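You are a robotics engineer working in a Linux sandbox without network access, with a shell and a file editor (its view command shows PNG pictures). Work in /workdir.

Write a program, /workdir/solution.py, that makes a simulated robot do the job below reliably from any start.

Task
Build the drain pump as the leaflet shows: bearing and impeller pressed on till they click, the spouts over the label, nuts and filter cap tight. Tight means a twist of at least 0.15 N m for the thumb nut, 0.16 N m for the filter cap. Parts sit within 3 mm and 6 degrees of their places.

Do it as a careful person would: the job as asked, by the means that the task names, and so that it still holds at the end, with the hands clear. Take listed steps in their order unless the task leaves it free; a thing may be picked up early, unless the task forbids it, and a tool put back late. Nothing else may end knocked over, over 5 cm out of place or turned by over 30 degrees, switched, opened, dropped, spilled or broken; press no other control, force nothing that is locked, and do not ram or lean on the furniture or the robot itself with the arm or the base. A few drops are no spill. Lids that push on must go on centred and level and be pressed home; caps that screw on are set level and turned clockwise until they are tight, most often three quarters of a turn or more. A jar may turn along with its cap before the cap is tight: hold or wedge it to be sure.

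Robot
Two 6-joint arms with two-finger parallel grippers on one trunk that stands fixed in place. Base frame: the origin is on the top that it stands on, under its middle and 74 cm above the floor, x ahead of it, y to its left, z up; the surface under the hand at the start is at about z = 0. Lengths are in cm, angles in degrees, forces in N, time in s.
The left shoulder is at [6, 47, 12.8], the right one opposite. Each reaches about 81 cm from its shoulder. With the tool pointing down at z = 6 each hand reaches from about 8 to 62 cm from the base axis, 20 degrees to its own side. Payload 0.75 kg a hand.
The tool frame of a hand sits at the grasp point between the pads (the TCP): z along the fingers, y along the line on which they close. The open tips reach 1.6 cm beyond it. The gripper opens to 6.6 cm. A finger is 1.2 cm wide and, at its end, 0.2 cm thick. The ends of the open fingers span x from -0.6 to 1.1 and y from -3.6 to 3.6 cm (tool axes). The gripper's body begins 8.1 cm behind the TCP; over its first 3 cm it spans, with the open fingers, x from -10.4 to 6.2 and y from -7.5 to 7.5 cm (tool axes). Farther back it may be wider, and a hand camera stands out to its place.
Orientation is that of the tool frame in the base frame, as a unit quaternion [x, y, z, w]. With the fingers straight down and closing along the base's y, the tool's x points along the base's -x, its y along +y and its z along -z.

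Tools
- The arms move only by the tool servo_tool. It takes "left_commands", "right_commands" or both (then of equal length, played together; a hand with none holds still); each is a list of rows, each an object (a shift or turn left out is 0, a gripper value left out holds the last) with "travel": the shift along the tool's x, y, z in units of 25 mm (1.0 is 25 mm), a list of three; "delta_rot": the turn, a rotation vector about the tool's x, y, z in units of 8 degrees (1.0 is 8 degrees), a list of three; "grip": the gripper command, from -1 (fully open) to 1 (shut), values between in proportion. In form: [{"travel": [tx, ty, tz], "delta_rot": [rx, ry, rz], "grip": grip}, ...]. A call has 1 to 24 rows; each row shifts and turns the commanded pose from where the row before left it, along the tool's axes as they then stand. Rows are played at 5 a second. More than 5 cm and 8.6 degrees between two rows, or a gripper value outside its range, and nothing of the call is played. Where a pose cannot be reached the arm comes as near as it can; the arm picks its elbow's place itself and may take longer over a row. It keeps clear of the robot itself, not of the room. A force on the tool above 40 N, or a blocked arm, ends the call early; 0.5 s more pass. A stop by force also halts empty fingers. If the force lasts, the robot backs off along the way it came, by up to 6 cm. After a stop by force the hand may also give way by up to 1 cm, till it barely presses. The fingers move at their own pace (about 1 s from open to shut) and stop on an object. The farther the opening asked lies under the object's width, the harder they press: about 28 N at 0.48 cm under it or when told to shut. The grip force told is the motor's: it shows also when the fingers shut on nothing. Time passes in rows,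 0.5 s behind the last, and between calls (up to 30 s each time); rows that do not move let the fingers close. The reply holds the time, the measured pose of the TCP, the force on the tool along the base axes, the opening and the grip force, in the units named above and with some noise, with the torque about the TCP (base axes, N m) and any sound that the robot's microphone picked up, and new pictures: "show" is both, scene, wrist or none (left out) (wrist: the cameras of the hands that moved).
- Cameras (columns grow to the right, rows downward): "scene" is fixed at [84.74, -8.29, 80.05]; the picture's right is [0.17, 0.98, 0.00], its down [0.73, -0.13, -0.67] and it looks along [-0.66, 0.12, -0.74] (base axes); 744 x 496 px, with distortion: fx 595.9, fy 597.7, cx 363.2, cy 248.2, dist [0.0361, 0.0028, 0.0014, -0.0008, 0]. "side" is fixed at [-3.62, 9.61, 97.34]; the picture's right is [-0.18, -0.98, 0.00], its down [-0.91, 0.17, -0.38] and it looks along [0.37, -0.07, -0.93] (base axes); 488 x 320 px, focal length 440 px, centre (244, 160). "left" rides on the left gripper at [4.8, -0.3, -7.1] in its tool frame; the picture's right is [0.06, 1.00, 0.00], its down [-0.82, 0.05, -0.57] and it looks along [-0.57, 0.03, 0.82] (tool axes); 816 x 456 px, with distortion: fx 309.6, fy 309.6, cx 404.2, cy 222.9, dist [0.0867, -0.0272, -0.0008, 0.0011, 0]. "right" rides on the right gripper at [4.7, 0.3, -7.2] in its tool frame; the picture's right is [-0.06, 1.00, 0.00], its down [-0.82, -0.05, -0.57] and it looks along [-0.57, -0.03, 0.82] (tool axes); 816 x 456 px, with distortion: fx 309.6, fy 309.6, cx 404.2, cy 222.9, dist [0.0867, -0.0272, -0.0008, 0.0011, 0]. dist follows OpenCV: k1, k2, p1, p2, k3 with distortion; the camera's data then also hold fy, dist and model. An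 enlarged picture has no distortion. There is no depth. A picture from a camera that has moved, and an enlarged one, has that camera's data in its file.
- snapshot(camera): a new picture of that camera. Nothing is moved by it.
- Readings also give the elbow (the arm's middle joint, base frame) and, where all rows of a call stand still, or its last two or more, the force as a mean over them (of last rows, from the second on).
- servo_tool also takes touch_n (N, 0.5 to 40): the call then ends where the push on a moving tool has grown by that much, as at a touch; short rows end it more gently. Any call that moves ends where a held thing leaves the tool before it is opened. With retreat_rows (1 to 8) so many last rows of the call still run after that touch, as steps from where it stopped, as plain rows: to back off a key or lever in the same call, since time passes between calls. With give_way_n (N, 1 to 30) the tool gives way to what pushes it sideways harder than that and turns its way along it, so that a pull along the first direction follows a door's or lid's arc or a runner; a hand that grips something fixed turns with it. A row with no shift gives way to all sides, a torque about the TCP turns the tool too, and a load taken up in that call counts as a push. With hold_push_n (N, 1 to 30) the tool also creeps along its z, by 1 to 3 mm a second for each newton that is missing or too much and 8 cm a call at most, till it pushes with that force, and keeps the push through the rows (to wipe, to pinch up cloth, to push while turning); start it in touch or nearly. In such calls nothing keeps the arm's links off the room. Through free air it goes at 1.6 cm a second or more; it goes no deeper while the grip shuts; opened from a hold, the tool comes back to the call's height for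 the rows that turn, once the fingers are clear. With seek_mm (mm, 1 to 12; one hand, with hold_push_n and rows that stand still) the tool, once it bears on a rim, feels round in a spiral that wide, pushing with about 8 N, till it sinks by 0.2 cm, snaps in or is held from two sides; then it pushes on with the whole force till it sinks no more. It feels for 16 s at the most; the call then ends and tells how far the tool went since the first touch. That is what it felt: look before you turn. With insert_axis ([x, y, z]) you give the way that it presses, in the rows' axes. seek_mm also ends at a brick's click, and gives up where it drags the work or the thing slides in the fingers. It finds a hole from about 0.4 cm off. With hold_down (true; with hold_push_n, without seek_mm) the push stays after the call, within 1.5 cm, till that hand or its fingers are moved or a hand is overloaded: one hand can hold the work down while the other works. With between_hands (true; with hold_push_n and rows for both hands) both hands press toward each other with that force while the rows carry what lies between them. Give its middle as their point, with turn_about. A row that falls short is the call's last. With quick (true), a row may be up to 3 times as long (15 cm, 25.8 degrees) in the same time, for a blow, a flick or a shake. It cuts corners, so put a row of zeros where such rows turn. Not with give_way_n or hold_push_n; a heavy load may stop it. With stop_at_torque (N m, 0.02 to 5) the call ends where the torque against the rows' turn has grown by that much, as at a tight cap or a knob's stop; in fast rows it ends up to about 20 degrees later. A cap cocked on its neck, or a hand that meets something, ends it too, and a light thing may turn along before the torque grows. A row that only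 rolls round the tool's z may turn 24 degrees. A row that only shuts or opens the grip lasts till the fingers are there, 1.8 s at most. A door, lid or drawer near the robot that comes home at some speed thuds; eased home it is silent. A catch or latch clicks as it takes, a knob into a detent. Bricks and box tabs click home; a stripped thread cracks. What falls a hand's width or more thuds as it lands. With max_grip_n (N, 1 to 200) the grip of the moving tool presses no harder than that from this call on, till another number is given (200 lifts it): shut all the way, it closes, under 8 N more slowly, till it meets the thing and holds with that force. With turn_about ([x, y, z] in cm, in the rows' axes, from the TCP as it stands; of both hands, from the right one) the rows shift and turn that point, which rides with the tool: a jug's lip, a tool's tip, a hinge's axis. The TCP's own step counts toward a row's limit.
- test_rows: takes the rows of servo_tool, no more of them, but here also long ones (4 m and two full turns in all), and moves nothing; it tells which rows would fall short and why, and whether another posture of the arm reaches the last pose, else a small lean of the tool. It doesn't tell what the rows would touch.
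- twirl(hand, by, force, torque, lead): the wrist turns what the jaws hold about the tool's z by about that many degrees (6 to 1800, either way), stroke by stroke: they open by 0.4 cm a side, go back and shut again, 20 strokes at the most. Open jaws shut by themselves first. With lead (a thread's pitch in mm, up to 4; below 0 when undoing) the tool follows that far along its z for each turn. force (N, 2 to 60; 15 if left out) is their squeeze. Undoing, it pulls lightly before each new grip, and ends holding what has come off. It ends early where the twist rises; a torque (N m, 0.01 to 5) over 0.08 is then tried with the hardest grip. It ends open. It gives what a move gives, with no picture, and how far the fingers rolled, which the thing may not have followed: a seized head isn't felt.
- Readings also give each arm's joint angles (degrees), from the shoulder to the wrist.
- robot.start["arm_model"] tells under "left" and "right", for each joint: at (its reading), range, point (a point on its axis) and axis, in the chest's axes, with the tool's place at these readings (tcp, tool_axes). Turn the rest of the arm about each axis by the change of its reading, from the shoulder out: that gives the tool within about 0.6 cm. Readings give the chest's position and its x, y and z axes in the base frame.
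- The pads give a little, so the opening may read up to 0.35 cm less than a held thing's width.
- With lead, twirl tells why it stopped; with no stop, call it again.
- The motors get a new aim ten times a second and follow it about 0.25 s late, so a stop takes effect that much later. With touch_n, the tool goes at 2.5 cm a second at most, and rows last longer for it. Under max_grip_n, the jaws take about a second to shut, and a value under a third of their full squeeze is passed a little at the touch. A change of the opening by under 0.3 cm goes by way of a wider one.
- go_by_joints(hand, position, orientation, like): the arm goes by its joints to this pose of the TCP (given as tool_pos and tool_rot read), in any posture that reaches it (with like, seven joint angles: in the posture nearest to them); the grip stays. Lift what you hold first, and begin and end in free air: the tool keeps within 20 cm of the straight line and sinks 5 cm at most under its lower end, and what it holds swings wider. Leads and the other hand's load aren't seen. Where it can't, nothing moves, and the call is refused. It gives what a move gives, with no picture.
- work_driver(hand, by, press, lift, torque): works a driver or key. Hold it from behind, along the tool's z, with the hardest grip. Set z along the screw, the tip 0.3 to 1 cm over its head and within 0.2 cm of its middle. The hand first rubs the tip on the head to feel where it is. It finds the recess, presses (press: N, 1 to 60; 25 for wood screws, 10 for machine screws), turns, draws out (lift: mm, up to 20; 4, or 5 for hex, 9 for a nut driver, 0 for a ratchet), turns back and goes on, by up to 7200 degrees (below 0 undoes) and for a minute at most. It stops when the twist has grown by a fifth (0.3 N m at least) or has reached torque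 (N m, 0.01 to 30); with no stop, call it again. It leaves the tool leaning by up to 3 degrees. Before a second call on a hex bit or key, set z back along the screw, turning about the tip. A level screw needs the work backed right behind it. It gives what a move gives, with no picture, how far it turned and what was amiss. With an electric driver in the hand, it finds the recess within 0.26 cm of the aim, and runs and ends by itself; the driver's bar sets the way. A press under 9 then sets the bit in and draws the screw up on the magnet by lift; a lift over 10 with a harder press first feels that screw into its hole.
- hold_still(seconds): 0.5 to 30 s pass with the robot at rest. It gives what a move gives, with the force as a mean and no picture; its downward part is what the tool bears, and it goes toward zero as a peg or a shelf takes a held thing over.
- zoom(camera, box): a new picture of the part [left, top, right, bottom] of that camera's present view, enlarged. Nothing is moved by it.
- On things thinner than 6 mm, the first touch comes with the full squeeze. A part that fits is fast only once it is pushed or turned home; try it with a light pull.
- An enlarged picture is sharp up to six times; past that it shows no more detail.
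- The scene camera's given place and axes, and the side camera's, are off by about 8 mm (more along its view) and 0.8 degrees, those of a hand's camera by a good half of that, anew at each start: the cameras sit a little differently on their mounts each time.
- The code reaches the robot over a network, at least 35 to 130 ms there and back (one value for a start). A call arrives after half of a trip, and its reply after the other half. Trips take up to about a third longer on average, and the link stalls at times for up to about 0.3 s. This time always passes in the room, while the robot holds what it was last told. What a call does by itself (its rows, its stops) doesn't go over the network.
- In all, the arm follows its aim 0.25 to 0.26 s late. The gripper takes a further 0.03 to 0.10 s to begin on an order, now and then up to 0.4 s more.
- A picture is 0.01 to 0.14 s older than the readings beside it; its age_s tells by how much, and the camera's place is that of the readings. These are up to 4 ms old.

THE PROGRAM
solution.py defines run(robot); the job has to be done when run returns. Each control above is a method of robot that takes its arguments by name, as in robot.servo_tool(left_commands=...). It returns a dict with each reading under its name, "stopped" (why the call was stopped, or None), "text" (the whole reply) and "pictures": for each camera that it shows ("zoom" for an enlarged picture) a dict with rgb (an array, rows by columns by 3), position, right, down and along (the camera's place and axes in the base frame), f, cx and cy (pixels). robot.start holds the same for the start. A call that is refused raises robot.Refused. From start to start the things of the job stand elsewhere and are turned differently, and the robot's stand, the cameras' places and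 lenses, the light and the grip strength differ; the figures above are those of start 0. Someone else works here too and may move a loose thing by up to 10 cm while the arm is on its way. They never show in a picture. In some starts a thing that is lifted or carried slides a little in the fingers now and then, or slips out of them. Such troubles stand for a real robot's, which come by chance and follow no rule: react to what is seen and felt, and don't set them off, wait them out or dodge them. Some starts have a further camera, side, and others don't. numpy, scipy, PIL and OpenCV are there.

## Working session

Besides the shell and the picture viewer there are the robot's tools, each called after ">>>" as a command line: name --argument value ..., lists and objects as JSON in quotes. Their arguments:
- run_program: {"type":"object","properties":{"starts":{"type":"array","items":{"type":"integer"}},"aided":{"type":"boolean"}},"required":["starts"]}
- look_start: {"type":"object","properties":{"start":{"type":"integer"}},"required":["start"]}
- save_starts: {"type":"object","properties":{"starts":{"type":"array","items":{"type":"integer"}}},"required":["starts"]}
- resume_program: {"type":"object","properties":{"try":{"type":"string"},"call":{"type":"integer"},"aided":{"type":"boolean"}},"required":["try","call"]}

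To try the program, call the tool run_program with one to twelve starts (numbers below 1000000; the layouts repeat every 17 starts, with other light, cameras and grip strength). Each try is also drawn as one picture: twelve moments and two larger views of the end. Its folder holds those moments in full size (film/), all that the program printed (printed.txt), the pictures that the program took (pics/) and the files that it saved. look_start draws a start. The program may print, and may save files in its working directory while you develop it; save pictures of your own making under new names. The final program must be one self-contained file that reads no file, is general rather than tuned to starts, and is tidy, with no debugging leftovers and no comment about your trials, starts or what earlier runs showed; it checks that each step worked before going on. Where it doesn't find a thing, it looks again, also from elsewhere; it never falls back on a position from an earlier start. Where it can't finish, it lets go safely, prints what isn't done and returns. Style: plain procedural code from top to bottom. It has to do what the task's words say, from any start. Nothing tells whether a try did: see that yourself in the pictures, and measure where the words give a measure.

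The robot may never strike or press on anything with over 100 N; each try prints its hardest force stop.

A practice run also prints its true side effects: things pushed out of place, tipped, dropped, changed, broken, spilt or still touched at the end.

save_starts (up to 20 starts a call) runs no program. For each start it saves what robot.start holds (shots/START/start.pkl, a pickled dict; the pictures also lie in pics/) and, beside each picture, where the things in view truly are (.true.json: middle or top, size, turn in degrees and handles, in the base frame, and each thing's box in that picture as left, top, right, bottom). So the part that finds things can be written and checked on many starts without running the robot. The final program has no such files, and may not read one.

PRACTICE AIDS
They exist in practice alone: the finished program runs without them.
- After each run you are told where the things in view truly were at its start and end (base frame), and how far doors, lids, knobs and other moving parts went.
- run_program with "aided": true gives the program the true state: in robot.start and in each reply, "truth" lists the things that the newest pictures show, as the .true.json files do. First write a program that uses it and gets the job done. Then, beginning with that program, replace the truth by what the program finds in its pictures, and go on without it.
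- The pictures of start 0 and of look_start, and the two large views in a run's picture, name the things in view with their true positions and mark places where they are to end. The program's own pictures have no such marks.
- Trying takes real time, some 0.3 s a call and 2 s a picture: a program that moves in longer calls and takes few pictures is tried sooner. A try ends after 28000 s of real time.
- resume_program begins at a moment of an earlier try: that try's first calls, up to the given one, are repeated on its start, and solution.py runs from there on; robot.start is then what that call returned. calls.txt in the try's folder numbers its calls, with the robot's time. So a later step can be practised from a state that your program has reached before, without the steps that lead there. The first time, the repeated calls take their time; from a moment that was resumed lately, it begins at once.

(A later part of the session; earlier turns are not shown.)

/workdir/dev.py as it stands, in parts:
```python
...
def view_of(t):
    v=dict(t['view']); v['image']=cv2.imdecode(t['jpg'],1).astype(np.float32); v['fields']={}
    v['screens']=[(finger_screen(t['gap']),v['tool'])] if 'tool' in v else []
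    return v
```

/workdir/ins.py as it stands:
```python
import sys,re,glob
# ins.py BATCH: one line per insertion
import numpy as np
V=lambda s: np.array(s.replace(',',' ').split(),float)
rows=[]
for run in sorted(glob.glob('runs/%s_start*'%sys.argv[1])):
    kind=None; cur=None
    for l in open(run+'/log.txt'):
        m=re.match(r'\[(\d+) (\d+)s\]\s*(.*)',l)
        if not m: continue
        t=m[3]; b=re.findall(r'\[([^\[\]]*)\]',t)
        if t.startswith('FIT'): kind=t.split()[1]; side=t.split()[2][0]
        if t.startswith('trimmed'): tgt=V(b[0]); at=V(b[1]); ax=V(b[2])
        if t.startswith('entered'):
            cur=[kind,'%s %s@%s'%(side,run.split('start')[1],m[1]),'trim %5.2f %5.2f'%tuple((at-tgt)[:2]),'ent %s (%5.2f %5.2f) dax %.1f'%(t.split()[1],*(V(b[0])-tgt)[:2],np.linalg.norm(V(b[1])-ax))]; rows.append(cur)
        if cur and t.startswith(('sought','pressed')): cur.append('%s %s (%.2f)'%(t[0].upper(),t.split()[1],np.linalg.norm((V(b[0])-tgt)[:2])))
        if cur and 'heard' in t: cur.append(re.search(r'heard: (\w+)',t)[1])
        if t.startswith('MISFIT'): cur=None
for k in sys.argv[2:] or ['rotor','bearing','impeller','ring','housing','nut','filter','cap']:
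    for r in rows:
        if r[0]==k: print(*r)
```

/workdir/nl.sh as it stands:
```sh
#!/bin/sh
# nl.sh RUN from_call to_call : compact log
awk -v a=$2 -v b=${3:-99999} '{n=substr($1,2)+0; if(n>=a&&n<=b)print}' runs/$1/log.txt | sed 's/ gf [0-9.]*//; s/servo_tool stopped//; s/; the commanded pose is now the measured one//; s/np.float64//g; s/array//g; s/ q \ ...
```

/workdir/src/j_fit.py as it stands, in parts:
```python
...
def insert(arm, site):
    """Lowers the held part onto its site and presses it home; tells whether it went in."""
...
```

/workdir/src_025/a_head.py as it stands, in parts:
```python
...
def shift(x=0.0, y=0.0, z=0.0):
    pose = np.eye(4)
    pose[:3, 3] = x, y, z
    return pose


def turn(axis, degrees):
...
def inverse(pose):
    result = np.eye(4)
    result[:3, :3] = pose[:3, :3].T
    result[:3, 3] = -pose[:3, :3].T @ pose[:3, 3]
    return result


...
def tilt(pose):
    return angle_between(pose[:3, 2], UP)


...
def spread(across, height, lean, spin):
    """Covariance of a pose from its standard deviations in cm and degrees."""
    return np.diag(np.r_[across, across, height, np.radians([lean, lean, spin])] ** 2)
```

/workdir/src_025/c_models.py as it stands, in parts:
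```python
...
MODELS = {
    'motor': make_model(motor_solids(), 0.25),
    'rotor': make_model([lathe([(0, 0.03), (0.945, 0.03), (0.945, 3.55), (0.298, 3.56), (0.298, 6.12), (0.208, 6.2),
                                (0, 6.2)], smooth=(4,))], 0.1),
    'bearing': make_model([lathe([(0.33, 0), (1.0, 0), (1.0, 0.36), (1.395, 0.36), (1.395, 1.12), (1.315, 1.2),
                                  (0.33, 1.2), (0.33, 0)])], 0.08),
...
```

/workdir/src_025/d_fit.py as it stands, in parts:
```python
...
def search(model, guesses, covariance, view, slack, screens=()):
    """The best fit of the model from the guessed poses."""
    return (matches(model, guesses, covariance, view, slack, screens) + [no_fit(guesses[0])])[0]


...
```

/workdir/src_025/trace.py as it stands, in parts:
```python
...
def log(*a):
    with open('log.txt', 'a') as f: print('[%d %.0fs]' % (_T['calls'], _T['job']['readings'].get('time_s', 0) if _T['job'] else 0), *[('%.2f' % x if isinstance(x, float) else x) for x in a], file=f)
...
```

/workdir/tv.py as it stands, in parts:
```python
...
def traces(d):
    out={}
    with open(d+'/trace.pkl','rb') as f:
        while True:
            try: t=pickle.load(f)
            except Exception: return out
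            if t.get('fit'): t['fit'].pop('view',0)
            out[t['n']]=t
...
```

```bash
cd /workdir && W=170 ./nl.sh 025_start54 495 521 | grep -v "rough\|rivals"; echo; W=170 ./nl.sh 025_start62 471 493 | grep -v "rough\|rivals"; echo;  W=170 ./nl.sh 025_start53 585 610 | grep -v "rough\|rivals"; python ins.py 025
```

```text
[495 844s] #180 fitted nut s=0.78 p=0.80 n=295 [29.25 2.64 8.94] tilt 0.7 d [ 0.03 -0.04 0.03 -0.3 0.6 0. ]
[495 844s] FASTENED nut True (([0.05, 0.02, 0.03]), (0.7))
[495 844s] CHECKPOINT filter real 1839 cpu 104
[495 844s] FIT filter right lean 0.00
[498 851s] #181 filter s=0.78 p=0.82 n=274 [ 22.48 -19.97 1.01] tilt 0.1 d [-0.03 -0.05 0.11 -0.09 -0.06 0.68]
[502 856s] down [ 22.5 -19.94 5.01] right [ 22.53 -19.91 4.96] axis [ 0.01 -0.28] gap 2.47 F [-0.5, -1.3, 1.8] T [-0.06, 0.09, -0.08] q6 -1.9
[503 857s] shut right [ 22.62 -19.78 4.96] axis [-0.13 -0.49] gap 0.39 F [0.8, 1.9, 2.8] T [-0.08, 0.09, -0.08] q6 -1.9
[506 862s] #182 held filter s=0.71 p=0.72 n=369 [23.67 2.08 15.08] tilt 0.5 d [-0.1 -0.04 0.03 -0.15 0.39 -0.19]
[507 862s] #183 pump s=0.76 p=0.73 n=371 [23.69 1.8 0.91] tilt 0.1 d [ 0.02 -0.04 0.02 0.03 -0.14 -0.17]
[511 867s] trimmed [23.69 1.8 13.05] right [23.66 1.78 13.98] axis [-0.59 -0.38] gap 0.39 F [1.8, 2.0, -2.8] T [-0.05, 0.06, 0.12] q6 1.7
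[512 869s] neared 0.23 right [23.6 1.94 13.28] axis [-0.49 0.09] gap 0.39 F [-4.6, -15.5, -6.2] T [0.13, 0.02, 0.1] q6 1.7
[513 870s] entered 0.04 right [23.63 2.07 13.09] axis [-0.49 0.09] gap 0.39 F [-1.0, -4.7, 6.0] T [0.01, 0.04, 0.03] q6 1.7
[514 875s] ! in row 3 (right hand): it sank and bears again, or is held from two sides ['the right tool went since the first touch: [0.04, -0.14, -3.56]']
[514 875s] sought -3.56 right [23.64 1.7 9.51] axis [-0.23 1.78] gap 0.39 F [-3.4, -8.7, -3.9] T [0.05, -0.08, -0.04] q6 1.8
[516 878s] pressed 0.03 right [23.69 1.78 9. ] axis [-0.27 1.62] gap 0.39 F [3.0, 5.9, 11.7] T [-0.13, 0.17, 0.1] q6 1.9
[519 881s] #184 pump s=0.79 p=0.79 n=419 [23.68 1.82 0.9 ] tilt 0.1 d [-0.01 0.01 -0. 0.01 -0.03 -0.02]
[520 881s] #185 fitted filter s=0.69 p=0.58 n=156 [23.71 1.84 9.59] tilt 2.1 d [ 0.03 0.02 0.64 0.96 -2.11 90.31]
[520 881s] MISFIT filter felt True seen (([-0.02, -0.03, 0.64]), (2.1))
[520 881s] RELOCATE filter right 1.12 lean 0.00 tool tilt 2.10 to 0

[471 799s] #166 fitted nut s=0.76 p=0.79 n=295 [21.59 -4.88 8.92] tilt 0.5 d [-0. -0.02 0.01 -0.36 0.34 0.02]
[471 799s] FASTENED nut True (([-0.01, 0.02, 0.01]), (0.5))
[471 799s] CHECKPOINT filter real 1632 cpu 59
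[471 799s] FIT filter left lean 0.00
[474 806s] #167 filter s=0.71 p=0.74 n=357 [43.4 20.09 0.92] tilt 0.4 d [ 0.04 0.04 0.02 -0.33 0.24 -0.01]
[476 809s] down [43.39 20.07 4.99] left [43.41 20.05 5.1 ] axis [-0.17 0.44] gap 2.54 F [1.6, -0.8, 3.6] T [0.12, 0.07, 0.07] q6 26.4
[477 810s] shut left [43.35 19.99 5.03] axis [-0.18 0.32] gap 0.40 F [2.2, -1.4, 5.4] T [0.04, 0.12, 0.04] q6 26.4
[480 815s] #168 held filter s=0.69 p=0.72 n=421 [25.89 -1.52 14.95] tilt 0.7 d [-0.02 0. -0.01 0.28 0.39 -0.28]
[481 815s] #169 pump s=0.68 p=0.69 n=458 [25.95 -1.48 0.92] tilt 0.2 d [-0.03 -0.1 0.03 -0.03 0.21 0.66]
[484 820s] trimmed [25.97 -1.48 13.05] left [25.99 -1.41 13.63] axis [0.07 0.23] gap 0.40 F [7.5, -18.8, 6.1] T [0.12, 0.0, -0.01] q6 1.8
[485 821s] neared 0.23 left [25.93 -1.31 13.29] axis [ 0.32 -0.2 ] gap 0.40 F [-3.2, 7.4, -2.2] T [0.05, 0.04, -0.07] q6 
[486 822s] entered -0.61 left [25.97 -1.36 12.44] axis [ 0.63 -1.21] gap 0.40 F [-0.4, 2.2, 0.2] T [0.01, -0.01, -0.02] q6 
[488 826s] pressed 0.02 left [25.98 -1.35 8.98] axis [ 0.75 -1.2 ] gap 0.40 F [3.3, -6.3, 9.6] T [0.06, 0.09, 0.03] q6 1.7
[491 829s] #170 pump s=0.73 p=0.74 n=462 [25.97 -1.48 0.85] tilt 0.2 d [ 0.02 0. -0.05 -0.03 0.07 -0.03]
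[492 829s] #171 fitted filter s=0.65 p=0.61 n=210 [25.96 -1.24 9.7 ] tilt 1.8 d [-0.02 0.23 0.76 1.53 -1.07 46.08]
[492 829s] MISFIT filter felt True seen (([-0.21, -0.1 , 0.76]), (1.8))
[492 829s] RELOCATE filter left 1.08 lean 0.00 tool tilt 1.77 to 0

[585 1073s] entered -0.39 right [24.75 1.85 12.66] axis [0.45 0.64] gap 5.70 F [-1.2, -4.3, 3.1] T [0.07, -0.06, -0.04] q6 -0.1
[586 1075s] pressed -0.04 right [24.75 1.86 12.66] axis [0.51 0.55] gap 5.70 F [-2.2, -7.4, 6.3] T [0.0, -0.2, -0.11] q6 -0.1
[589 1078s] #215 pump s=0.73 p=0.74 n=230 [24.72 1.88 0.87] tilt 0.7 d [-0.03 -0.02 -0.02 0.25 0.36 0.01]
[590 1078s] #216 fitted cap s=0.57 p=0.58 n=374 [24.82 1.81 12.64] tilt 0.3 d [ 0.06 -0.03 -0.06 -0.05 0.05 120.37]
[590 1078s] MISFIT cap felt True seen (([ 0.01, 0.06, -0.06]), (0.5))
[595 1090s] trimmed [24.7 1.97 15.6 ] left [24.62 2. 16.34] axis [ 0.1 -0.07] gap 6.60 F [-0.9, 3.9, 1.0] T [-0.04, 0.03, -0.05] q6 3.4
[596 1093s] straddle [24.7 1.97 13.5 ] left [24.55 1.89 15.33] axis [-0.01 1.48] gap 6.60 F [0.6, -1.4, 14.1] T [0.12, 0.34, -0.13] q6 3.3
[600 1097s] #217 pump s=0.17 p=0.20 n=325 [24.4 0.75 0.92] tilt 0.1 d [-0.32 -1.12 0.02 -0.26 -0.27 -0.44]
[602 1097s] #219 pump s=0.47 p=0.51 n=367 [24.6 0.14 0.82] tilt 0.4 d [-0.12 -1.73 -0.08 0.12 0.05 5.4 ]
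[603 1097s] #220 fitted cap s=0.72 p=0.74 n=424 [24.67 0.1 12.66] tilt 0.2 d [ 0.05 -0.03 0.87 0.09 -0.32 122.68]
[603 1097s] FASTENED cap False (([0.02, 0.06, 0.87]), (0.2))
[605 1104s] trimmed [24.57 0.27 15.59] left [24.53 0.26 16.3 ] axis [-0.01 0.14] gap 6.60 F [4.6, -13.1, 2.6] T [0.03, -0.04, 0.06] q6 -5.1
[606 1106s] straddle [24.57 0.27 13.49] left [24.71 0.29 13.53] axis [ 0.37 -0.13] gap 6.60 F [4.7, -13.0, 1.9] T [0.15, 0.0, -0.05] q6 -5.3
[609 1108s] #221 fitted cap s=0.54 p=0.52 n=404 [24.6 0.07 12.67] tilt 0.4 d [ -0.01 -0.06 0.87 0.52 -0.13 122.43]
[609 1108s] offset [ 0.14 -0.04 0. ] -0.06 left [24.61 0.12 13.43] axis [0.06 0.12] gap 6.60 F [4.3, -9.6, 1.7] T [0.14, -0.01, -0.08] q6 39.2
[610 1111s] step 0.01 left [24.57 0.07 13.41] axis [-0.17 1.1 ] gap 5.70 F [2.8, -5.7, 5.4] T [0.1, 0.1, 0.09] q6 24.4
rotor l 51@128 trim -0.03 -0.14 ent 0.07 ( 0.05 -0.29) dax 0.2 S -1.52 (0.65) P 1.29 (0.88)
rotor l 52@151 trim -0.04 -0.06 ent -0.71 (-0.02 -0.03) dax 1.2 P 0.07 (0.06)
rotor l 53@163 trim -0.01 -0.07 ent 0.22 ( 0.00 -0.23) dax 0.2 S -3.77 (0.14) P 0.19 (0.14)
rotor r 54@147 trim  0.09  0.17 ent -0.63 (-0.01 -0.11) dax 1.9 P 0.11 (0.11)
rotor l 55@116 trim  0.00 -0.15 ent -0.72 (-0.08  0.08) dax 1.9 P 0.08 (0.17)
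rotor l 56@135 trim -0.01 -0.11 ent -0.69 ( 0.08  0.15) dax 1.1 P 0.06 (0.21)
rotor l 57@165 trim -0.03 -0.05 ent -0.83 (-0.07  0.07) dax 1.2 P 0.05 (0.07)
rotor r 58@92 trim  0.14 -0.03 ent -0.60 ( 0.03 -0.07) dax 1.1 P 0.02 (0.17)
rotor l 59@148 trim  0.03 -0.16 ent -0.74 (-0.08  0.12) dax 1.5 P 0.04 (0.19)
rotor r 60@154 trim  0.01  0.02 ent -0.80 (-0.01 -0.06) dax 1.2 P 0.08 (0.13)
rotor r 61@111 trim  0.00  0.06 ent -0.69 ( 0.07  0.00) dax 1.3 P 0.07 (0.11)
rotor l 62@87 trim  0.03 -0.07 ent -0.81 (-0.03  0.23) dax 1.9 P 0.11 (0.18)
bearing l 51@149 trim -0.01 -0.04 ent -0.68 (-0.01  0.10) dax 1.0 snap P -0.01 (0.12)
bearing l 52@171 trim -0.01 -0.04 ent -0.01 ( 0.11 -0.18) dax 0.1
bearing l 52@181 trim  0.11 -0.08 ent -0.02 ( 0.14 -0.25) dax 0.6
bearing l 52@189 trim  0.00 -0.13 ent -0.16 ( 0.06 -0.06) dax 1.3 snap P -0.03 (0.10)
bearing l 53@183 trim -0.02 -0.06 ent 0.10 ( 0.03 -0.32) dax 0.1
bearing l 53@193 trim -0.04 -0.09 ent 0.10 ( 0.03 -0.21) dax 0.3
bearing l 53@203 trim  0.03 -0.07 ent -0.06 (-0.03  0.01) dax 1.2
bearing l 53@210 trim  0.04 -0.02 ent -0.51 (-0.12  0.14) dax 1.4 snap
bearing l 54@168 trim  0.08  0.00 ent -0.62 ( 0.05  0.09) dax 0.8 snap P 0.02 (0.02)
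bearing l 55@138 trim  0.01 -0.04 ent -0.02 ( 0.08 -0.09) dax 0.7
bearing l 55@147 trim  0.00 -0.03 ent -0.84 (-0.18  0.27) dax 1.9 P 0.10 (0.17) P 0.10 (0.17) P 0.09 (0.16) snap P -0.00 (0.12)
bearing r 56@173 trim  0.00  0.06 ent -0.81 (-0.04 -0.03) dax 2.2 snap P -0.01 (0.02)
bearing l 57@186 trim  0.06 -0.04 ent -0.84 (-0.14  0.05) dax 1.9 snap
bearing l 58@111 trim -0.03 -0.05 ent 0.05 (-0.19 -0.02) dax 0.9
bearing l 58@118 trim  0.05  0.01 ent -0.55 ( 0.06  0.08) dax 1.1 snap
bearing l 59@168 trim -0.02 -0.06 ent -0.58 (-0.09  0.05) dax 0.9 snap P 0.02 (0.07)
bearing l 60@175 trim  0.07 -0.09 ent -0.59 ( 0.03 -0.08) dax 1.1 snap
bearing l 61@130 trim  0.05 -0.12 ent -0.83 (-0.05  0.04) dax 1.4 snap
bearing r 62@111 trim -0.02  0.26 ent -0.52 ( 0.03  0.25) dax 1.1 P 0.05 (0.13) P 0.05 (0.14) P 0.06 (0.15) snap P -0.04 (0.21)
impeller l 51@168 trim  0.00 -0.11 ent -0.63 ( 0.03  0.06) dax 1.3 snap P -0.04 (0.09)
impeller l 52@212 trim  0.02 -0.17 ent -1.03 ( 0.04 -0.01) dax 2.1 snap P -0.01 (0.10)
impeller l 53@228 trim  0.01 -0.05 ent -0.71 (-0.17  0.13) dax 1.3 snap P 0.03 (0.19)
impeller l 54@188 trim -0.04 -0.04 ent -0.77 (-0.05 -0.02) dax 1.7 snap P -0.00 (0.10)
impeller l 55@185 trim  0.08 -0.02 ent -0.06 ( 0.20 -0.17) dax 0.7 snap S -1.28 (0.28)
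impeller l 56@196 trim  0.01 -0.03 ent -0.08 (-0.02 -0.14) dax 0.6 snap S -1.33 (0.08)
impeller l 57@237 trim  0.04 -0.05 ent -0.68 (-0.04  0.11) dax 1.2 snap
impeller l 58@137 trim  0.02  0.00 ent -0.03 (-0.06  0.07) dax 0.6 snap S -1.30 (0.18)
impeller l 59@193 trim -0.03 -0.10 ent -0.76 ( 0.00 -0.04) dax 1.3 snap P -0.05 (0.11)
impeller r 60@196 trim -0.01  0.13 ent -0.09 ( 0.02  0.18) dax 0.5 snap S -1.29 (0.34)
impeller l 61@148 trim  0.04 -0.07 ent -0.02 ( 0.04 -0.22) dax 0.4 snap S -1.29 (0.15)
impeller l 62@145 trim  0.00 -0.09 ent -0.48 (-0.03  0.08) dax 1.7 snap
ring l 51@190 trim  0.02 -0.08 ent -0.40 ( 0.03  0.02) dax 1.4 P 0.30 (0.04)
ring r 51@236 trim -0.11  0.13 ent -0.14 (-0.06  0.07) dax 0.7 S -0.75 (0.08) P 0.05 (0.08)
ring l 52@231 trim  0.07 -0.04 ent -0.36 (-0.06  0.08) dax 0.6 P 0.15 (0.04)
ring l 53@251 trim  0.05 -0.04 ent 0.03 ( 0.15 -0.21) dax 0.2 S -0.75 (0.35) P 0.06 (0.34)
ring l 54@209 trim  0.01 -0.04 ent -0.37 (-0.10  0.06) dax 1.1 P 0.07 (0.04)
ring l 55@209 trim  0.00 -0.04 ent -0.13 ( 0.02 -0.11) dax 0.8 S -0.78 (0.05) P 0.03 (0.01)
ring l 56@218 trim  0.07 -0.10 ent -0.18 ( 0.01  0.03) dax 0.8 S -0.81 (0.14) P -0.01 (0.13)
ring l 57@259 trim  0.08 -0.10 ent -0.16 ( 0.16 -0.30) dax 0.7 S -0.77 (0.11) P 0.03 (0.09)
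ring l 58@156 trim  0.02 -0.06 ent -0.77 ( 0.03  0.02) dax 1.5 P 0.03 (0.02)
ring l 59@214 trim  0.06 -0.05 ent -0.16 ( 0.07  0.13) dax 0.7 P 0.02 (0.03)
ring l 60@216 trim  0.02 -0.05 ent -0.59 ( 0.05  0.04) dax 1.0 P 0.02 (0.08)
ring l 61@167 trim  0.03 -0.02 ent -0.23 ( 0.04 -0.06) dax 0.5 P 0.33 (0.09)
ring r 61@207 trim  0.00  0.09 ent -0.32 (-0.01  0.07) dax 1.1 P -0.03 (0.06)
ring l 62@167 trim  0.06 -0.03 ent -0.06 (-0.06 -0.30) dax 0.2 S -0.85 (0.45) P -0.04 (0.44)
housing r 51@259 trim  0.06  0.03 ent -0.24 ( 0.10  0.04) dax 0.9 P 0.08 (0.14)
housing r 52@254 trim -0.01  0.07 ent -0.71 (-0.06  0.00) dax 1.7 P -0.00 (0.11)
housing r 53@275 trim  0.03 -0.10 ent -0.64 (-0.24 -0.09) dax 1.1 P 0.10 (0.12)
housing r 54@236 trim -0.08  0.09 ent -0.56 (-0.10 -0.20) dax 1.7 P 0.02 (0.06)
housing r 56@242 trim  0.01  0.16 ent -0.01 ( 0.12  0.21) dax 0.6 S -1.79 (0.13) P -0.15 (0.11)
housing l 57@284 trim -0.09  0.09 ent -0.85 (-0.17  0.30) dax 2.0 P 0.02 (0.27)
housing r 58@177 trim  0.01  0.06 ent -0.14 ( 0.00  0.03) dax 0.7 S -1.65 (0.18) P -0.01 (0.18)
housing r 59@236 trim  0.06  0.07 ent -0.69 ( 0.01 -0.12) dax 1.9 P 0.09 (0.06)
housing r 60@246 trim  0.04  0.11 ent -0.03 ( 0.02  0.06) dax 1.3 S -0.95 (0.03) P 0.57 (0.14)
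housing r 61@231 trim  0.01  0.01 ent -0.54 (-0.02  0.07) dax 0.9 P 0.02 (0.05)
housing r 62@191 trim -0.06  0.14 ent -0.66 (-0.08 -0.10) dax 1.2 P 0.08 (0.07)
nut r 51@280 trim -0.04 -0.03 ent -0.65 (-0.02  0.03) dax 1.2 P 0.03 (0.04)
nut r 51@375 trim  0.04  0.05 ent 0.08 (-0.21 -0.07) dax 0.5 S -0.64 (0.14) P 0.04 (0.12)
nut r 51@468 trim -0.01  0.02 ent -0.58 ( 0.04  0.06) dax 1.2 P 0.06 (0.04)
nut l 52@274 trim -0.06 -0.06 ent -0.70 (-0.09 -0.02) dax 1.3 P -0.02 (0.09)
nut r 52@360 trim -0.01 -0.03 ent -0.16 ( 0.10  0.00) dax 0.2 P 0.03 (0.05)
nut r 52@448 trim  0.02 -0.02 ent 0.01 ( 0.12  0.16) dax 0.4 S -0.85 (0.12) P -0.18 (0.13)
nut l 53@296 trim  0.06  0.00 ent 0.08 ( 0.10  0.01) dax 0.5 S -0.76 (0.51) P -0.10 (0.53)
nut r 53@393 trim -0.06 -0.01 ent -0.67 (-0.07 -0.05) dax 1.1 P 0.01 (0.09)
nut r 53@474 trim  0.00  0.06 ent -0.11 ( 0.04  0.19) dax 0.9 S -0.78 (0.59) P -0.12 (0.60)
nut r 54@257 trim  0.00  0.13 ent -0.06 ( 0.21  0.22) dax 0.8 S -0.65 (0.10) P 0.02 (0.10)
nut l 54@340 trim  0.05 -0.01 ent -0.67 (-0.03  0.01) dax 1.5 P 0.01 (0.03)
nut r 54@424 trim -0.03  0.01 ent 0.01 (-0.13  0.16) dax 0.7 S -0.72 (0.41) P -0.05 (0.40)
nut r 56@262 trim -0.03  0.05 ent -0.65 (-0.09 -0.11) dax 1.5 P 0.02 (0.14)
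nut l 56@348 trim -0.05 -0.08 ent -0.10 ( 0.05 -0.03) dax 1.5 S -0.69 (0.19) P -0.02 (0.19)
nut r 56@439 trim -0.01  0.00 ent -0.71 ( 0.01 -0.11) dax 1.4 P -0.03 (0.11)
nut r 57@308 trim  0.05  0.08 ent -0.56 (-0.05  0.11) dax 1.5 P 0.12 (0.12)
nut r 57@401 trim -0.02  0.03 ent -0.62 ( 0.01  0.06) dax 1.2 P 0.06 (0.09)
nut l 57@490 trim  0.07  0.01 ent -0.01 ( 0.10  0.10) dax 1.5 S -0.69 (0.29) P -0.01 (0.29)
nut r 58@197 trim  0.08  0.05 ent -0.72 ( 0.04 -0.09) dax 2.0 P -0.04 (0.10)
nut l 58@301 trim  0.06 -0.07 ent -0.66 ( 0.13  0.00) dax 1.8 P 0.02 (0.12)
nut r 58@386 trim  0.02 -0.03 ent -0.64 ( 0.03 -0.11) dax 1.3 P 0.04 (0.11)
nut r 59@256 trim -0.06  0.02 ent 0.06 (-0.06  0.26) dax 0.5 S -0.62 (0.12) P 0.06 (0.13)
nut r 59@339 trim  0.10  0.05 ent 0.06 ( 0.11  0.12) dax 0.8 S -0.72 (0.13) P -0.04 (0.13)
nut r 59@443 trim  0.01  0.05 ent 0.11 (-0.05  0.16) dax 0.5 S -0.58 (0.09) P 0.06 (0.07)
nut r 60@268 trim  0.01 -0.03 ent 0.03 ( 0.04  0.20) dax 0.3 S -0.67 (0.15) P 0.00 (0.14)
nut r 60@351 trim  0.00  0.03 ent -0.63 (-0.10 -0.15) dax 1.3 P 0.04 (0.15)
nut l 60@435 trim  0.02  0.01 ent -0.47 ( 0.06 -0.01) dax 1.4 P -0.06 (0.04)
nut r 61@249 trim  0.04 -0.02 ent -0.70 (-0.05 -0.06) dax 1.3 P -0.02 (0.07)
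nut l 61@331 trim  0.00 -0.07 ent -0.65 (-0.07  0.09) dax 1.4 P 0.03 (0.11)
nut r 61@416 trim -0.09 -0.03 ent 0.03 ( 0.09  0.18) dax 0.0 S -0.67 (0.15) P 0.01 (0.17)
nut r 62@209 trim  0.06  0.02 ent -0.67 ( 0.02 -0.03) dax 1.2 P 0.01 (0.04)
nut r 62@293 trim -0.04  0.02 ent -0.09 ( 0.05  0.07) dax 1.0 S -0.65 (0.08) P 0.04 (0.09)
nut r 62@395 trim -0.01  0.02 ent -0.57 ( 0.01 -0.05) dax 1.1 P 0.02 (0.08)
filter l 51@563 trim  0.00  0.05 ent -0.66 ( 0.06  0.11) dax 1.4 P -0.02 (0.10)
filter l 52@537 trim  0.06  0.02 ent -0.57 ( 0.06  0.01) dax 0.8 P -0.03 (0.07)
filter l 53@561 trim -0.04  0.00 ent -0.63 (-0.15  0.01) dax 1.1 P 0.06 (0.21)
filter r 54@513 trim -0.03 -0.02 ent 0.04 (-0.06  0.27) dax 0.5 S -3.56 (0.11) P 0.03 (0.02)
filter r 54@550 trim  0.08 -0.03 ent -0.86 (-0.11 -0.20) dax 1.7 P 0.02 (0.07)
filter l 56@527 trim -0.01 -0.02 ent -0.80 (-0.01  0.04) dax 1.6 P -0.01 (0.10)
filter l 57@595 trim  0.04  0.03 ent -0.93 ( 0.05 -0.06) dax 1.9 P 0.00 (0.09)
filter l 57@634 trim  0.01  0.05 ent -0.09 ( 0.07  0.02) dax 0.5 S -4.08 (0.07) P 0.02 (0.06)
filter l 58@468 trim  0.04  0.00 ent -0.49 ( 0.03  0.00) dax 1.0 P -0.01 (0.11)
filter l 59@540 trim  0.08  0.00 ent -0.17 ( 0.04 -0.01) dax 0.7 P -0.01 (0.12)
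filter l 60@519 trim  0.01  0.07 ent -0.12 ( 0.17 -0.01) dax 1.1 S -3.55 (0.09) P -0.03 (0.11)
filter l 61@499 trim  0.03 -0.03 ent -0.42 (-0.03  0.12) dax 0.9 P -0.04 (0.16)
filter l 62@486 trim  0.02  0.07 ent -0.61 ( 0.00  0.12) dax 1.5 P 0.02 (0.13)
filter l 62@524 trim  0.03  0.08 ent -0.86 ( 0.10  0.05) dax 1.6 P 0.02 (0.18)
cap r 51@588 trim  0.00 -0.03 ent -0.37 (-0.01 -0.01) dax 1.4 P -0.03 (0.02)
cap r 52@558 trim  0.00  0.01 ent -0.40 (-0.06 -0.05) dax 1.2 P -0.05 (0.06)
cap r 53@585 trim -0.03  0.00 ent -0.39 (-0.04 -0.02) dax 1.3 P -0.04 (0.04)
cap r 54@572 trim -0.01 -0.05 ent -0.44 (-0.01 -0.12) dax 1.1 P -0.09 (0.14)
cap r 56@550 trim  0.03  0.01 ent -0.38 (-0.04  0.01) dax 1.1 P -0.07 (0.03)
cap r 57@658 trim  0.03 -0.05 ent -0.34 ( 0.01  0.01) dax 0.7 P 0.03 (0.05)
cap r 58@496 trim -0.06  0.12 ent -0.43 (-0.07 -0.14) dax 1.5 P -0.08 (0.16)
cap r 59@566 trim  0.03  0.05 ent -0.03 ( 0.03  0.19) dax 0.9 P -0.04 (0.15)
cap r 60@542 trim  0.00 -0.06 ent -0.17 (-0.03 -0.06) dax 0.6 P -0.06 (0.05)
cap r 61@526 trim  0.02 -0.12 ent -0.13 (-0.02  0.01) dax 0.4 P -0.12 (0.03)
cap r 62@547 trim -0.04  0.03 ent -0.14 ( 0.07  0.19) dax 0.6 P -0.04 (0.11)
```

```bash
cd /workdir && cat > /tmp/q2.py <<'EOF'
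import re,glob,numpy as np,sys
np.set_printoptions(precision=2,suppress=True,linewidth=200)
rows=[]
for d in sorted(glob.glob('runs/%s_start*'%sys.argv[1])):
    L=open(d+'/log.txt').read().splitlines()
    for i,l in enumerate(L):
        if ' neared ' in l:
            q=lambda l:np.array([float(x) for x in re.search(r'q \[(.*)\]',l)[1].split()])
            p=lambda l:np.array([float(x) for x in re.search(r'(?:left|right) \[(.*?)\]',l)[1].split()])
            t=np.array([float(x) for x in re.search(r'trimmed \[(.*?)\]',L[i-1])[1].split()])
            n=int(L[i-1][1:].split()[0])-int(L[i-2][1:].split()[0])
            s=1 if 'right' in l else -1
            rows.append(np.r_[n,q(l)-q(L[i-1]),(p(L[i-1])-t)*[1,s,1],(p(l)-t)*[1,s,1],float(L[i+1].split()[3])])
R=np.array(rows)
print(len(R)); print(R.mean(0)); print(R.std(0))
for r in R[np.argsort(R[:,3])][[*range(0,30,2),*range(-6,0)]]: print(r)
print([(v,int((np.abs(R[:,3]-v)<.01).sum()),round(float((R[np.abs(R[:,3]-v)<.01][:,-1]>-.15).mean()),2)) for v in np.unique(R[:,3].round(1))])
EOF
python /tmp/q2.py 025; W=170 ./nl.sh 025_start54 521 526;  W=170 ./nl.sh 025_start62 493 498; C=2 S=.8 python tv.py 025_start54 185 187
```

```text
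126
[ 3.02 -0.    0.35  0.06  0.01 -0.14 -0.03  0.01  0.04  0.61  0.01  0.05  0.28 -0.4 ]
[1.41 0.09 0.3  0.29 0.14 0.31 0.11 0.04 0.06 0.2  0.09 0.13 0.18 0.32]
[ 4.    0.    0.9  -1.    0.    0.3   0.    0.01 -0.03  0.66  0.04  0.18  0.31  0.03]
[ 4.    0.    0.2  -0.7   0.    0.3   0.   -0.09 -0.03  0.33 -0.02  0.1   0.5   0.03]
[ 8.    0.3   0.   -0.4  -0.2   0.2   0.    0.02 -0.12  0.27 -0.09 -0.04  0.41 -0.13]
[ 4.   -0.2   0.9  -0.3   0.2  -0.2  -0.1   0.01 -0.07  0.94  0.15  0.08  0.29 -0.12]
[ 2.    0.    0.3  -0.3   0.    0.2   0.1  -0.04  0.03  0.51 -0.01  0.06  0.37 -0.14]
[ 4.    0.    0.8  -0.3  -0.2  -0.2   0.    0.04 -0.03  0.86  0.18  0.13  0.2  -0.93]
[ 4.    0.1   0.2  -0.2  -0.1  -0.2   0.    0.05  0.04  0.49  0.1   0.19  0.48  0.03]
[ 3.    0.    0.5  -0.2   0.   -0.1   0.    0.    0.04  0.77  0.01  0.08  0.45 -0.13]
[ 2.    0.    0.5  -0.2  -0.4   0.    0.    0.    0.06  0.71  0.19  0.05  0.35 -0.69]
[ 3.    0.    0.4  -0.2   0.2  -0.1  -0.1   0.    0.09  0.85 -0.05  0.18  0.55 -0.48]
[ 5.    0.    0.2  -0.2  -0.2   0.2   0.1  -0.11  0.13  0.41 -0.04  0.12  0.3  -0.14]
[ 3.    0.1   0.3  -0.1  -0.2   0.2   0.    0.02 -0.    0.38 -0.03 -0.04  0.19 -0.03]
[ 4.    0.    0.2  -0.1   0.    0.   -0.1  -0.01  0.07  0.44 -0.04  0.11  0.3   0.22]
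[ 1.   -0.1   0.3  -0.1   0.2   0.2  -0.1   0.04 -0.    0.36  0.01 -0.03  0.19 -0.49]
[ 1.    0.    1.3  -0.1   0.    0.3  -0.1   0.03  0.07  0.66 -0.02 -0.19 -0.41 -0.81]
[ 4.   -0.1   0.3   0.6   0.1   0.   -0.1   0.03  0.16  0.65 -0.11 -0.2   0.03 -0.74]
[ 2.   -0.1  -0.1   0.6   0.1  -0.2  -0.1   0.03  0.03  0.28  0.02 -0.05  0.05 -0.42]
[ 4.   -0.1  -0.1   0.6   0.1  -1.   -0.2   0.08 -0.    0.58  0.17  0.15  0.36 -0.17]
[ 4.    0.    0.    0.7  -0.2  -0.5   0.   -0.01  0.11  0.45  0.06  0.01  0.15 -0.69]
[ 1.   -0.1   0.    0.9  -0.1  -0.5   0.    0.04  0.05  0.57  0.05 -0.17  0.07 -0.68]
[ 5.    0.3  -0.1   1.   -0.1  -0.4   0.    0.04  0.05  0.51 -0.22 -0.1   0.09  0.08]
[(np.float64(-1.0), 1, 1.0), (np.float64(-0.7), 2, 1.0), (np.float64(-0.6), 1, 0.0), (np.float64(-0.4), 2, 0.5), (np.float64(-0.3), 5, 0.8), (np.float64(-0.2), 10, 0.5), (np.float64(-0.1), 22, 0.45), (np.float64(0.0), 24, 0.38), (np.float64(0.1), 18, 0.22), (np.float64(0.2), 12, 0.25), (np.float64(0.3), 10, 0.0), (np.float64(0.4), 8, 0.12), (np.float64(0.5), 4, 0.0), (np.float64(0.6), 4, 0.0), (np.float64(0.7), 1, 0.0), (np.float64(0.9), 1, 0.0), (np.float64(1.0), 1, 1.0)]
[522 884s] #186 rough filter s=0.72 p=0.62 n=137 [23.79 1.91 9.46] tilt 4.8 d [ 0.09 0.07 -0.13 2.37 -1.27 -0.13]
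[523 884s] rivals 0.62
[523 884s] #187 filter s=0.67 p=0.62 n=208 [23.64 1.78 9.68] tilt 2.3 d [-0.07 -0.06 0.1 0.29 0.71 0.17]
[525 888s] down [23.64 1.62 13.78] right [23.63 1.59 13.65] axis [ 0.21 -2.11] gap 2.50 F [4.8, 15.1, 2.4] T [-0.13, -0.03, -0.05] q6 0.8
[526 889s] shut right [23.64 1.53 13.67] axis [ 0.4 -2.39] gap 0.39 F [2.4, 8.3, 0.1] T [0.09, -0.02, -0.07] q6 0.6
[494 832s] #172 rough filter s=0.64 p=0.62 n=177 [26.08 -1.31 9.8 ] tilt 2.8 d [ 0.12 -0.07 0.1 -1.46 -2.44 -0.2 ]
[495 832s] rivals 0.64
[495 832s] #173 filter s=0.66 p=0.64 n=202 [25.99 -1.34 9.8 ] tilt 1.5 d [ 0.03 -0.1 0.1 -2.05 -1.07 -1.12]
[497 836s] down [25.89 -1.31 13.9 ] left [25.77 -1.26 13.8 ] axis [-1.43 0.26] gap 2.50 F [7.1, -15.1, 3.2] T [0.06, 0.09, -0.1] q6 2.1
[498 838s] shut left [25.83 -1.12 13.91] axis [-1.81 0.51] gap 0.40 F [1.1, -0.3, 1.5] T [-0.2, -0.04, -0.09] q6 2.1
```

View /workdir/pics/m.png

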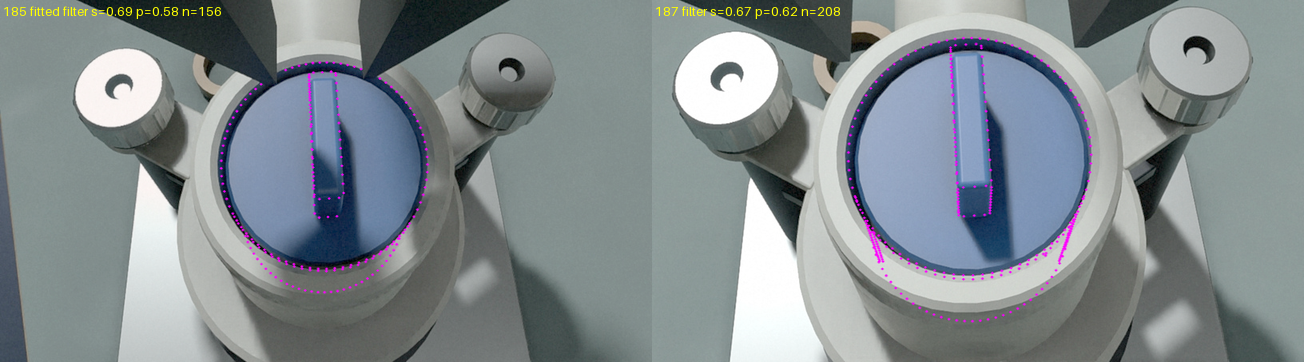

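```bash
cd /workdir && cat > /tmp/q2.py <<'EOF'
import re,glob,numpy as np,sys
np.set_printoptions(precision=2,suppress=True,linewidth=200)
rows=[]
for d in sorted(sum((glob.glob('runs/%s_start*'%b) for b in sys.argv[1:]),[])):
    L=open(d+'/log.txt').read().splitlines(); kind=''
    for i,l in enumerate(L):
        if ' FIT ' in l: kind=l.split()[3]
        if ' neared ' in l and kind!='cap' and 'entered' in L[i+1]:
            q=lambda l:np.array([float(x) for x in re.search(r'q \[(.*)\]',l)[1].split()])
            p=lambda l:np.array([float(x) for x in re.search(r'(?:left|right) \[(.*?)\]',l)[1].split()])
            t=np.array([float(x) for x in re.search(r'trimmed \[(.*?)\]',L[i-1])[1].split()])
            s=1 if 'right' in l else -1
            u=t[:2]-(6,-47*s); u/=np.linalg.norm(u); v=np.array([-u[1],u[0]])*s
            e=(p(l)-t)[:2]; e2=(p(L[i+1])-t)[:2]
            rows.append([e@u,e@v,float(L[i+1].split()[3])<-.2,e2@u,e2@v,s,*(q(L[i+1])-q(l))])
R=np.array(rows); print(len(R),R.mean(0),R.std(0))
for c in (0,1):
    b=[-1,-.15,-.08,-.03,.03,.08,.15,.22,1]
    print([(lo,int(m.sum()),round(float(R[m,2].mean()),2)) for lo,hi in zip(b,b[1:]) for m in [(R[:,c]>=lo)&(R[:,c]<hi)]])
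EOF
python /tmp/q2.py 023 024 025
cat > /tmp/q3.py <<'EOF'
import sys,glob
sys.path.insert(0,'/workdir')
from rc import *
for d in sorted(glob.glob('runs/02[35]_start*')):
    for t in traces(d).values():
        if t['name']=='fitted filter':
            v=view_of(t); e=t['expected']; m=MODELS['filter']; scr=[(MODELS['pump'],e@shift(z=-8.05))]
            out=[]
            for rises,h in (((0,),.15),((0,),.6),((0,.6,1.4),.6)):
                f=search(m,[e@shift(z=r)@turn('z',s) for r in rises for s in range(0,180,15)],spread(.08,h,2,6),v,.7 if len(rises)>1 else .25,scr)
                p=inverse(e)@f['pose']; out.append('%.2f %.2f %s %.1f |'%(f['score'],f['proof'],p[:3,3],tilt(p)))
            print(d[5:],*out)
EOF
python /tmp/q3.py
```

```text
324 [ 0.04  0.01  0.67 -0.    0.01 -0.12 -0.    0.86 -0.09  0.    0.04 -0.  ] [0.13 0.09 0.47 0.14 0.08 0.99 0.07 0.4  0.28 0.15 0.3  0.11]
[(-1, 26, 0.62), (-0.15, 32, 0.84), (-0.08, 42, 0.79), (-0.03, 62, 0.89), (0.03, 41, 0.71), (0.08, 53, 0.55), (0.15, 38, 0.45), (0.22, 30, 0.37)]
[(-1, 10, 0.4), (-0.15, 38, 0.58), (-0.08, 56, 0.68), (-0.03, 85, 0.71), (0.03, 69, 0.68), (0.08, 51, 0.75), (0.15, 12, 0.58), (0.22, 3, 0.33)]
023_start34 0.74 0.53 [ 0.13  0.04 -0.08] 0.9 | 0.74 0.53 [ 0.08  0.04 -0.1 ] 0.9 | 0.75 0.53 [ 0.09  0.04 -0.09] 0.9 |
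023_start37 0.66 0.38 [-0.24  0.12  0.13] 1.8 | 0.64 0.37 [-0.25  0.14  0.16] 1.9 | 0.64 0.37 [-0.25  0.14  0.16] 1.9 |
023_start37 0.71 0.55 [ 0.06 -0.02  0.08] 0.3 | 0.71 0.54 [ 0.06 -0.02  0.08] 0.4 | 0.71 0.55 [ 0.06 -0.03  0.08] 0.4 |
023_start39 0.66 0.48 [-0.12  0.12 -0.29] 0.3 | 0.54 0.41 [-0.11  0.04  0.32] 1.8 | 0.62 0.45 [ 0.03  0.16 -0.08] 1.3 |
023_start41 0.62 0.33 [-0.06 -0.01 -0.11] 1.0 | 0.63 0.41 [ 0.05  0.11 -0.24] 0.5 | 0.62 0.33 [-0.06 -0.01 -0.11] 1.0 |
023_start42 0.61 0.50 [-0.05 -0.04 -0.29] 1.7 | 0.62 0.50 [-0.14  0.05 -0.33] 0.6 | 0.62 0.50 [-0.13  0.04 -0.33] 0.6 |
023_start47 0.69 0.49 [ 0.13  0.09 -0.05] 0.8 | 0.67 0.48 [ 0.13  0.09 -0.05] 0.8 | 0.68 0.48 [ 0.14  0.08 -0.05] 0.9 |
023_start48 0.72 0.39 [0.14 0.06 0.04] 1.0 | 0.72 0.45 [ 0.05 -0.01 -0.05] 0.4 | 0.72 0.45 [ 0.05 -0.01 -0.05] 0.4 |
023_start49 0.58 0.43 [ 0.08  0.08 -0.03] 0.6 | 0.60 0.44 [-0.12  0.09  0.53] 1.2 | 0.65 0.47 [-0.08 -0.03  0.38] 0.4 |
023_start50 0.68 0.41 [-0.12 -0.05 -0.21] 0.8 | 0.75 0.58 [-0.06 -0.11 -0.3 ] 0.4 | 0.75 0.58 [-0.06 -0.11 -0.3 ] 0.4 |
025_start51 0.67 0.50 [-0.13  0.19  0.01] 1.6 | 0.70 0.52 [-0.19  0.02 -0.17] 0.8 | 0.70 0.52 [-0.19  0.02 -0.17] 0.8 |
025_start52 0.59 0.47 [-0.09  0.05 -0.  ] 1.1 | 0.58 0.46 [-0.1   0.05  0.01] 1.2 | 0.59 0.46 [-0.09  0.05  0.  ] 1.2 |
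025_start53 0.64 0.50 [ 0.03  0.05 -0.18] 1.1 | 0.63 0.49 [ 0.03  0.05 -0.23] 1.3 | 0.64 0.49 [ 0.03  0.05 -0.22] 1.3 |
025_start54 0.67 0.55 [-0.06 -0.05  0.02] 1.1 | 0.67 0.55 [-0.06 -0.05  0.02] 1.1 | 0.70 0.58 [-0.02 -0.02  0.63] 1.9 |
025_start54 0.69 0.51 [ 0.13 -0.04 -0.24] 0.9 | 0.70 0.52 [ 0.13 -0.04 -0.25] 0.9 | 0.70 0.52 [ 0.13 -0.04 -0.25] 0.9 |
025_start56 0.61 0.49 [-0.08 -0.01 -0.17] 0.8 | 0.58 0.49 [0.13 0.13 0.09] 2.8 | 0.59 0.50 [0.16 0.15 0.13] 3.2 |
025_start57 0.70 0.53 [-0.18  0.09 -0.07] 1.3 | 0.69 0.53 [-0.14  0.1  -0.07] 1.4 | 0.61 0.52 [ 0.16 -0.03  0.4 ] 1.1 |
025_start57 0.74 0.59 [-0.02 -0.03 -0.04] 1.0 | 0.73 0.57 [-0.02 -0.03 -0.05] 1.0 | 0.73 0.58 [ 0.03 -0.03 -0.03] 1.2 |
025_start58 0.63 0.52 [-0.15  0.05 -0.27] 0.6 | 0.63 0.51 [-0.16  0.06 -0.27] 0.8 | 0.65 0.48 [-0.15  0.06 -0.27] 0.8 |
025_start59 0.74 0.53 [-0.09  0.02 -0.3 ] 0.7 | 0.75 0.54 [-0.12  0.06 -0.31] 0.4 | 0.75 0.54 [-0.12  0.06 -0.31] 0.4 |
025_start60 0.74 0.59 [-0.16 -0.03 -0.19] 0.8 | 0.75 0.60 [-0.15 -0.02 -0.2 ] 0.7 | 0.75 0.60 [-0.15 -0.02 -0.2 ] 0.7 |
025_start61 0.58 0.42 [ 0.17  0.09 -0.25] 0.7 | 0.59 0.42 [ 0.19  0.1  -0.25] 0.8 | 0.59 0.42 [ 0.19  0.1  -0.25] 0.8 |
025_start62 0.65 0.47 [-0.06 -0.1   0.02] 0.9 | 0.65 0.47 [-0.07 -0.1   0.03] 1.0 | 0.65 0.61 [-0.21 -0.1   0.76] 1.8 |
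025_start62 0.66 0.52 [-0.02  0.14 -0.24] 0.9 | 0.68 0.54 [-0.01  0.13 -0.26] 0.8 | 0.68 0.54 [-0.01  0.13 -0.26] 0.8 |
```

```bash
cd /workdir && W=150 ./nl.sh 025_start59 20 96 | grep "nut\|VISIT" | grep -v rough; W=150 ./nl.sh 025_start59 410 436 | grep -v "rivals"
```

```text
[20 11s] #015 lead nut s=0.83 p=0.85 n=302 [ 46.53 -33.81 0.92] tilt 1.4
[20 11s] #016 lead nut s=0.82 p=0.81 n=303 [ 23.04 -22.39 0.59] tilt 2.0
[20 11s] #017 lead nut s=0.53 p=0.47 n=257 [ 31.38 -32.21 0.46] tilt 2.1
[21 28s] VISIT right [24.84 -9.07 3.42] [ 22.55 -21. 17.76]
[27 28s] #023 nut s=0.78 p=0.81 n=269 [ 20.28 -23.47 1.02] tilt 0.8 d [-2.76 -1.08 0.43 0.3 1.28 0.97]
[28 33s] VISIT right [ 34.49 -37.82 3.76] [ 22.4 -37.81 18.4 ]
[32 33s] #027 nut s=0.83 p=0.83 n=292 [ 44.16 -35.91 0.91] tilt 0.7 d [-2.37 -2.1 -0.02 -0.72 1.9 0.22]
[33 33s] #028 nut s=0.75 p=0.77 n=300 [ 20.93 -23.6 0.94] tilt 0.9 d [ 0.41 -0.28 -0.08 -0.76 1.73 -3.49]
[35 39s] VISIT left [35.24 11.45 1.29] [29.3 21.91 17.49]
[47 49s] VISIT right [ 43.27 -13.37 2.48] [ 36.88 -23.63 17.6 ]
[52 53s] VISIT right [ 31.36 -32.19 1.33] [ 20.12 -36.51 17.47]
[54 53s] #044 nut s=0.81 p=0.81 n=293 [ 43.74 -33.97 0.91] tilt 0.4 d [0.05 0.01 0.01 0.16 0.33 0.07]
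[55 53s] #045 nut s=0.75 p=0.79 n=300 [ 19.74 -23.14 0.98] tilt 0.5 d [ 0. -0.14 0.22 -0.55 0.27 -1.29]
[57 53s] #047 nut s=0.28 p=0.27 n=186 [ 29.53 -34. 0.49] tilt 1.4 d [-1.85 -1.79 0.02 0. 1.01 -1.24]
[58 53s] LOSE nut [ 31.38 -32.21 0.46]
[59 64s] VISIT right [ 31.38 -32.21 1.9 ] [ 27.94 -25.99 17. ]
[63 83s] VISIT right [ 23. -35. 1.9] [ 17.71 -39.43 17.94]
[75 83s] #053 lead nut s=0.81 p=0.82 n=295 [ 23.24 -22.32 0.79] tilt 3.2
[75 83s] #054 lead nut s=0.52 p=0.48 n=302 [ 31.67 -32.02 0.82] tilt 2.7
[76 96s] VISIT right [ 23.2 -22.31 1.66] [ 17. -32.76 17.11]
[77 96s] #055 nut s=0.74 p=0.77 n=300 [ 19.74 -23.14 1.03] tilt 0.3 d [ 0. -0.12 0.22 -0.39 -0.13 -0.19]
[79 96s] #057 nut s=0.74 p=0.75 n=285 [ 19.76 -23.1 1.05] tilt 0.4 d [-3.48 -0.78 0.26 0.13 2.93 -0.56]
[80 96s] LOSE nut [ 19.76 -23.1 1.05]
[81 105s] VISIT right [ 31.63 -32.02 1.69] [ 26.28 -27.5 17.42]
[84 105s] #060 nut s=0.82 p=0.83 n=287 [ 43.72 -33.79 0.99] tilt 0.8 d [-0.05 0.08 0.09 0.29 0.71 0.76]
[86 105s] #062 nut s=0.21 p=0.17 n=128 [ 29.44 -35.05 0.78] tilt 3.7 d [-2.23 -3.03 -0.04 -0.34 -1. -1.47]
[87 105s] LOSE nut [ 31.67 -32.02 0.82]
[88 112s] VISIT right [ 23. -25. 1.9] [ 19.54 -31.11 17.97]
[91 112s] #066 lead nut s=0.75 p=0.77 n=174 [ 15.32 -32.53 0.38] tilt 19.8
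[92 131s] VISIT right [ 15.03 -32.56 1.2 ] [ 11.6 -38.6 17.19]
[93 131s] #067 nut s=0.81 p=0.83 n=289 [ 19.77 -23.15 1.09] tilt 0.4 d [-0.02 -0.19 0.19 -0.1 0.12 0.37]
[95 131s] #069 nut s=0.68 p=0.67 n=305 [ 15.31 -32.51 0.42] tilt 20.9 d [-0.01 0.02 0.04 1.38 -0.89 0.02]
[410 700s] #157 fitted nut s=0.84 p=0.85 n=295 [29.11 2.12 9. ] tilt 0.3 d [-0.01 -0.12 0.08 -0.2 0.34 0. ]
[410 700s] FASTENED nut True (([ 0.12, -0.04, 0.08]), (0.4))
[410 700s] CHECKPOINT nut real 1448 cpu 105
[410 700s] RELOCATE nut right 1.93 lean 30.00 tool tilt 9.09 to 0
[413 707s] #158 rough nut s=0.75 p=0.75 n=269 [ 15.32 -32.45 0.33] tilt 19.7 d [-0. 0.06 -0.09 -1.02 1.11 -2.43]
[414 707s] #159 nut s=0.75 p=0.75 n=268 [ 15.31 -32.45 0.32] tilt 19.0 d [-0.01 0.05 -0.1 -2.8 1.59 1.23]
[414 707s] RELOCATE nut right 2.14 lean 20.00 tool tilt 11.90 to 0
[416 711s] #160 rough nut s=0.63 p=0.63 n=241 [ 15.27 -32.36 0.32] tilt 19.2 d [-0.06 0.1 0. -2.49 0.63 3.46]
[417 711s] #161 nut s=0.65 p=0.64 n=242 [ 15.27 -32.36 0.32] tilt 19.0 d [-0.07 0.1 0.01 -1.71 0.83 1.99]
[419 715s] down [ 15.01 -32.53 0.83] right [ 15.17 -32.55 0.91] axis [-4.85 12.14] gap 3.82 F [1.3, 0.7, 2.4] T [-0.07, 0.01, 0.14] q6 34.3
[420 716s] shut right [ 15.15 -32.59 0.87] axis [-4.67 12.33] gap 2.07 F [1.5, 0.4, 3.6] T [-0.03, -0.04, 0.16] q6 34.2
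[422 717s] #162 held nut s=0.69 p=0.72 n=230 [ 15.4 -32.5 2.7] tilt 21.0 d [-0. 0.04 0.06 1.02 -1.27 0.32]
[424 720s] #163 held nut s=0.60 p=0.58 n=230 [ 22.29 -32.44 2.92] tilt 0.8 d [-0.01 -0. 0.01 -0.12 0.14 -0. ]
[425 722s] set down right [ 22.59 -32.37 0.93] axis [ 0.25 -0.16] gap 2.07 F [2.1, 2.0, 5.5] T [-0.15, 0.0, -0.05] q6 0.7
[428 728s] VISIT right [ 22.59 -32.37 1.77] [ 17.3 -36.82 17.79]
[429 728s] #164 rough nut s=0.77 p=0.80 n=300 [ 22.5 -32.49 1.06] tilt 0.2 d [-0.09 -0.12 0.16 -0.22 0.06 0.01]
[430 728s] #165 nut s=0.78 p=0.82 n=300 [ 22.49 -32.49 1.08] tilt 0.2 d [-0.1 -0.12 0.18 -0.19 0.13 -0.01]
[430 728s] FIT nut right lean 0.00
[432 731s] #166 nut s=0.77 p=0.77 n=301 [ 22.57 -32.39 0.97] tilt 0.2 d [0.02 0.05 0.06 0.02 0.19 0.11]
[434 734s] down [ 22.57 -32.42 1.55] right [ 22.65 -32.42 1.45] axis [-0.19 -0.17] gap 3.76 F [1.3, 1.4, 2.3] T [-0.01, 0.04, 0.0] q6 4.7
[435 736s] shut right [ 22.63 -32.5 1.41] axis [-0.23 -0.06] gap 2.05 F [2.8, 2.8, 2.9] T [-0.01, 0.08, 0.08] q6 4.9
```

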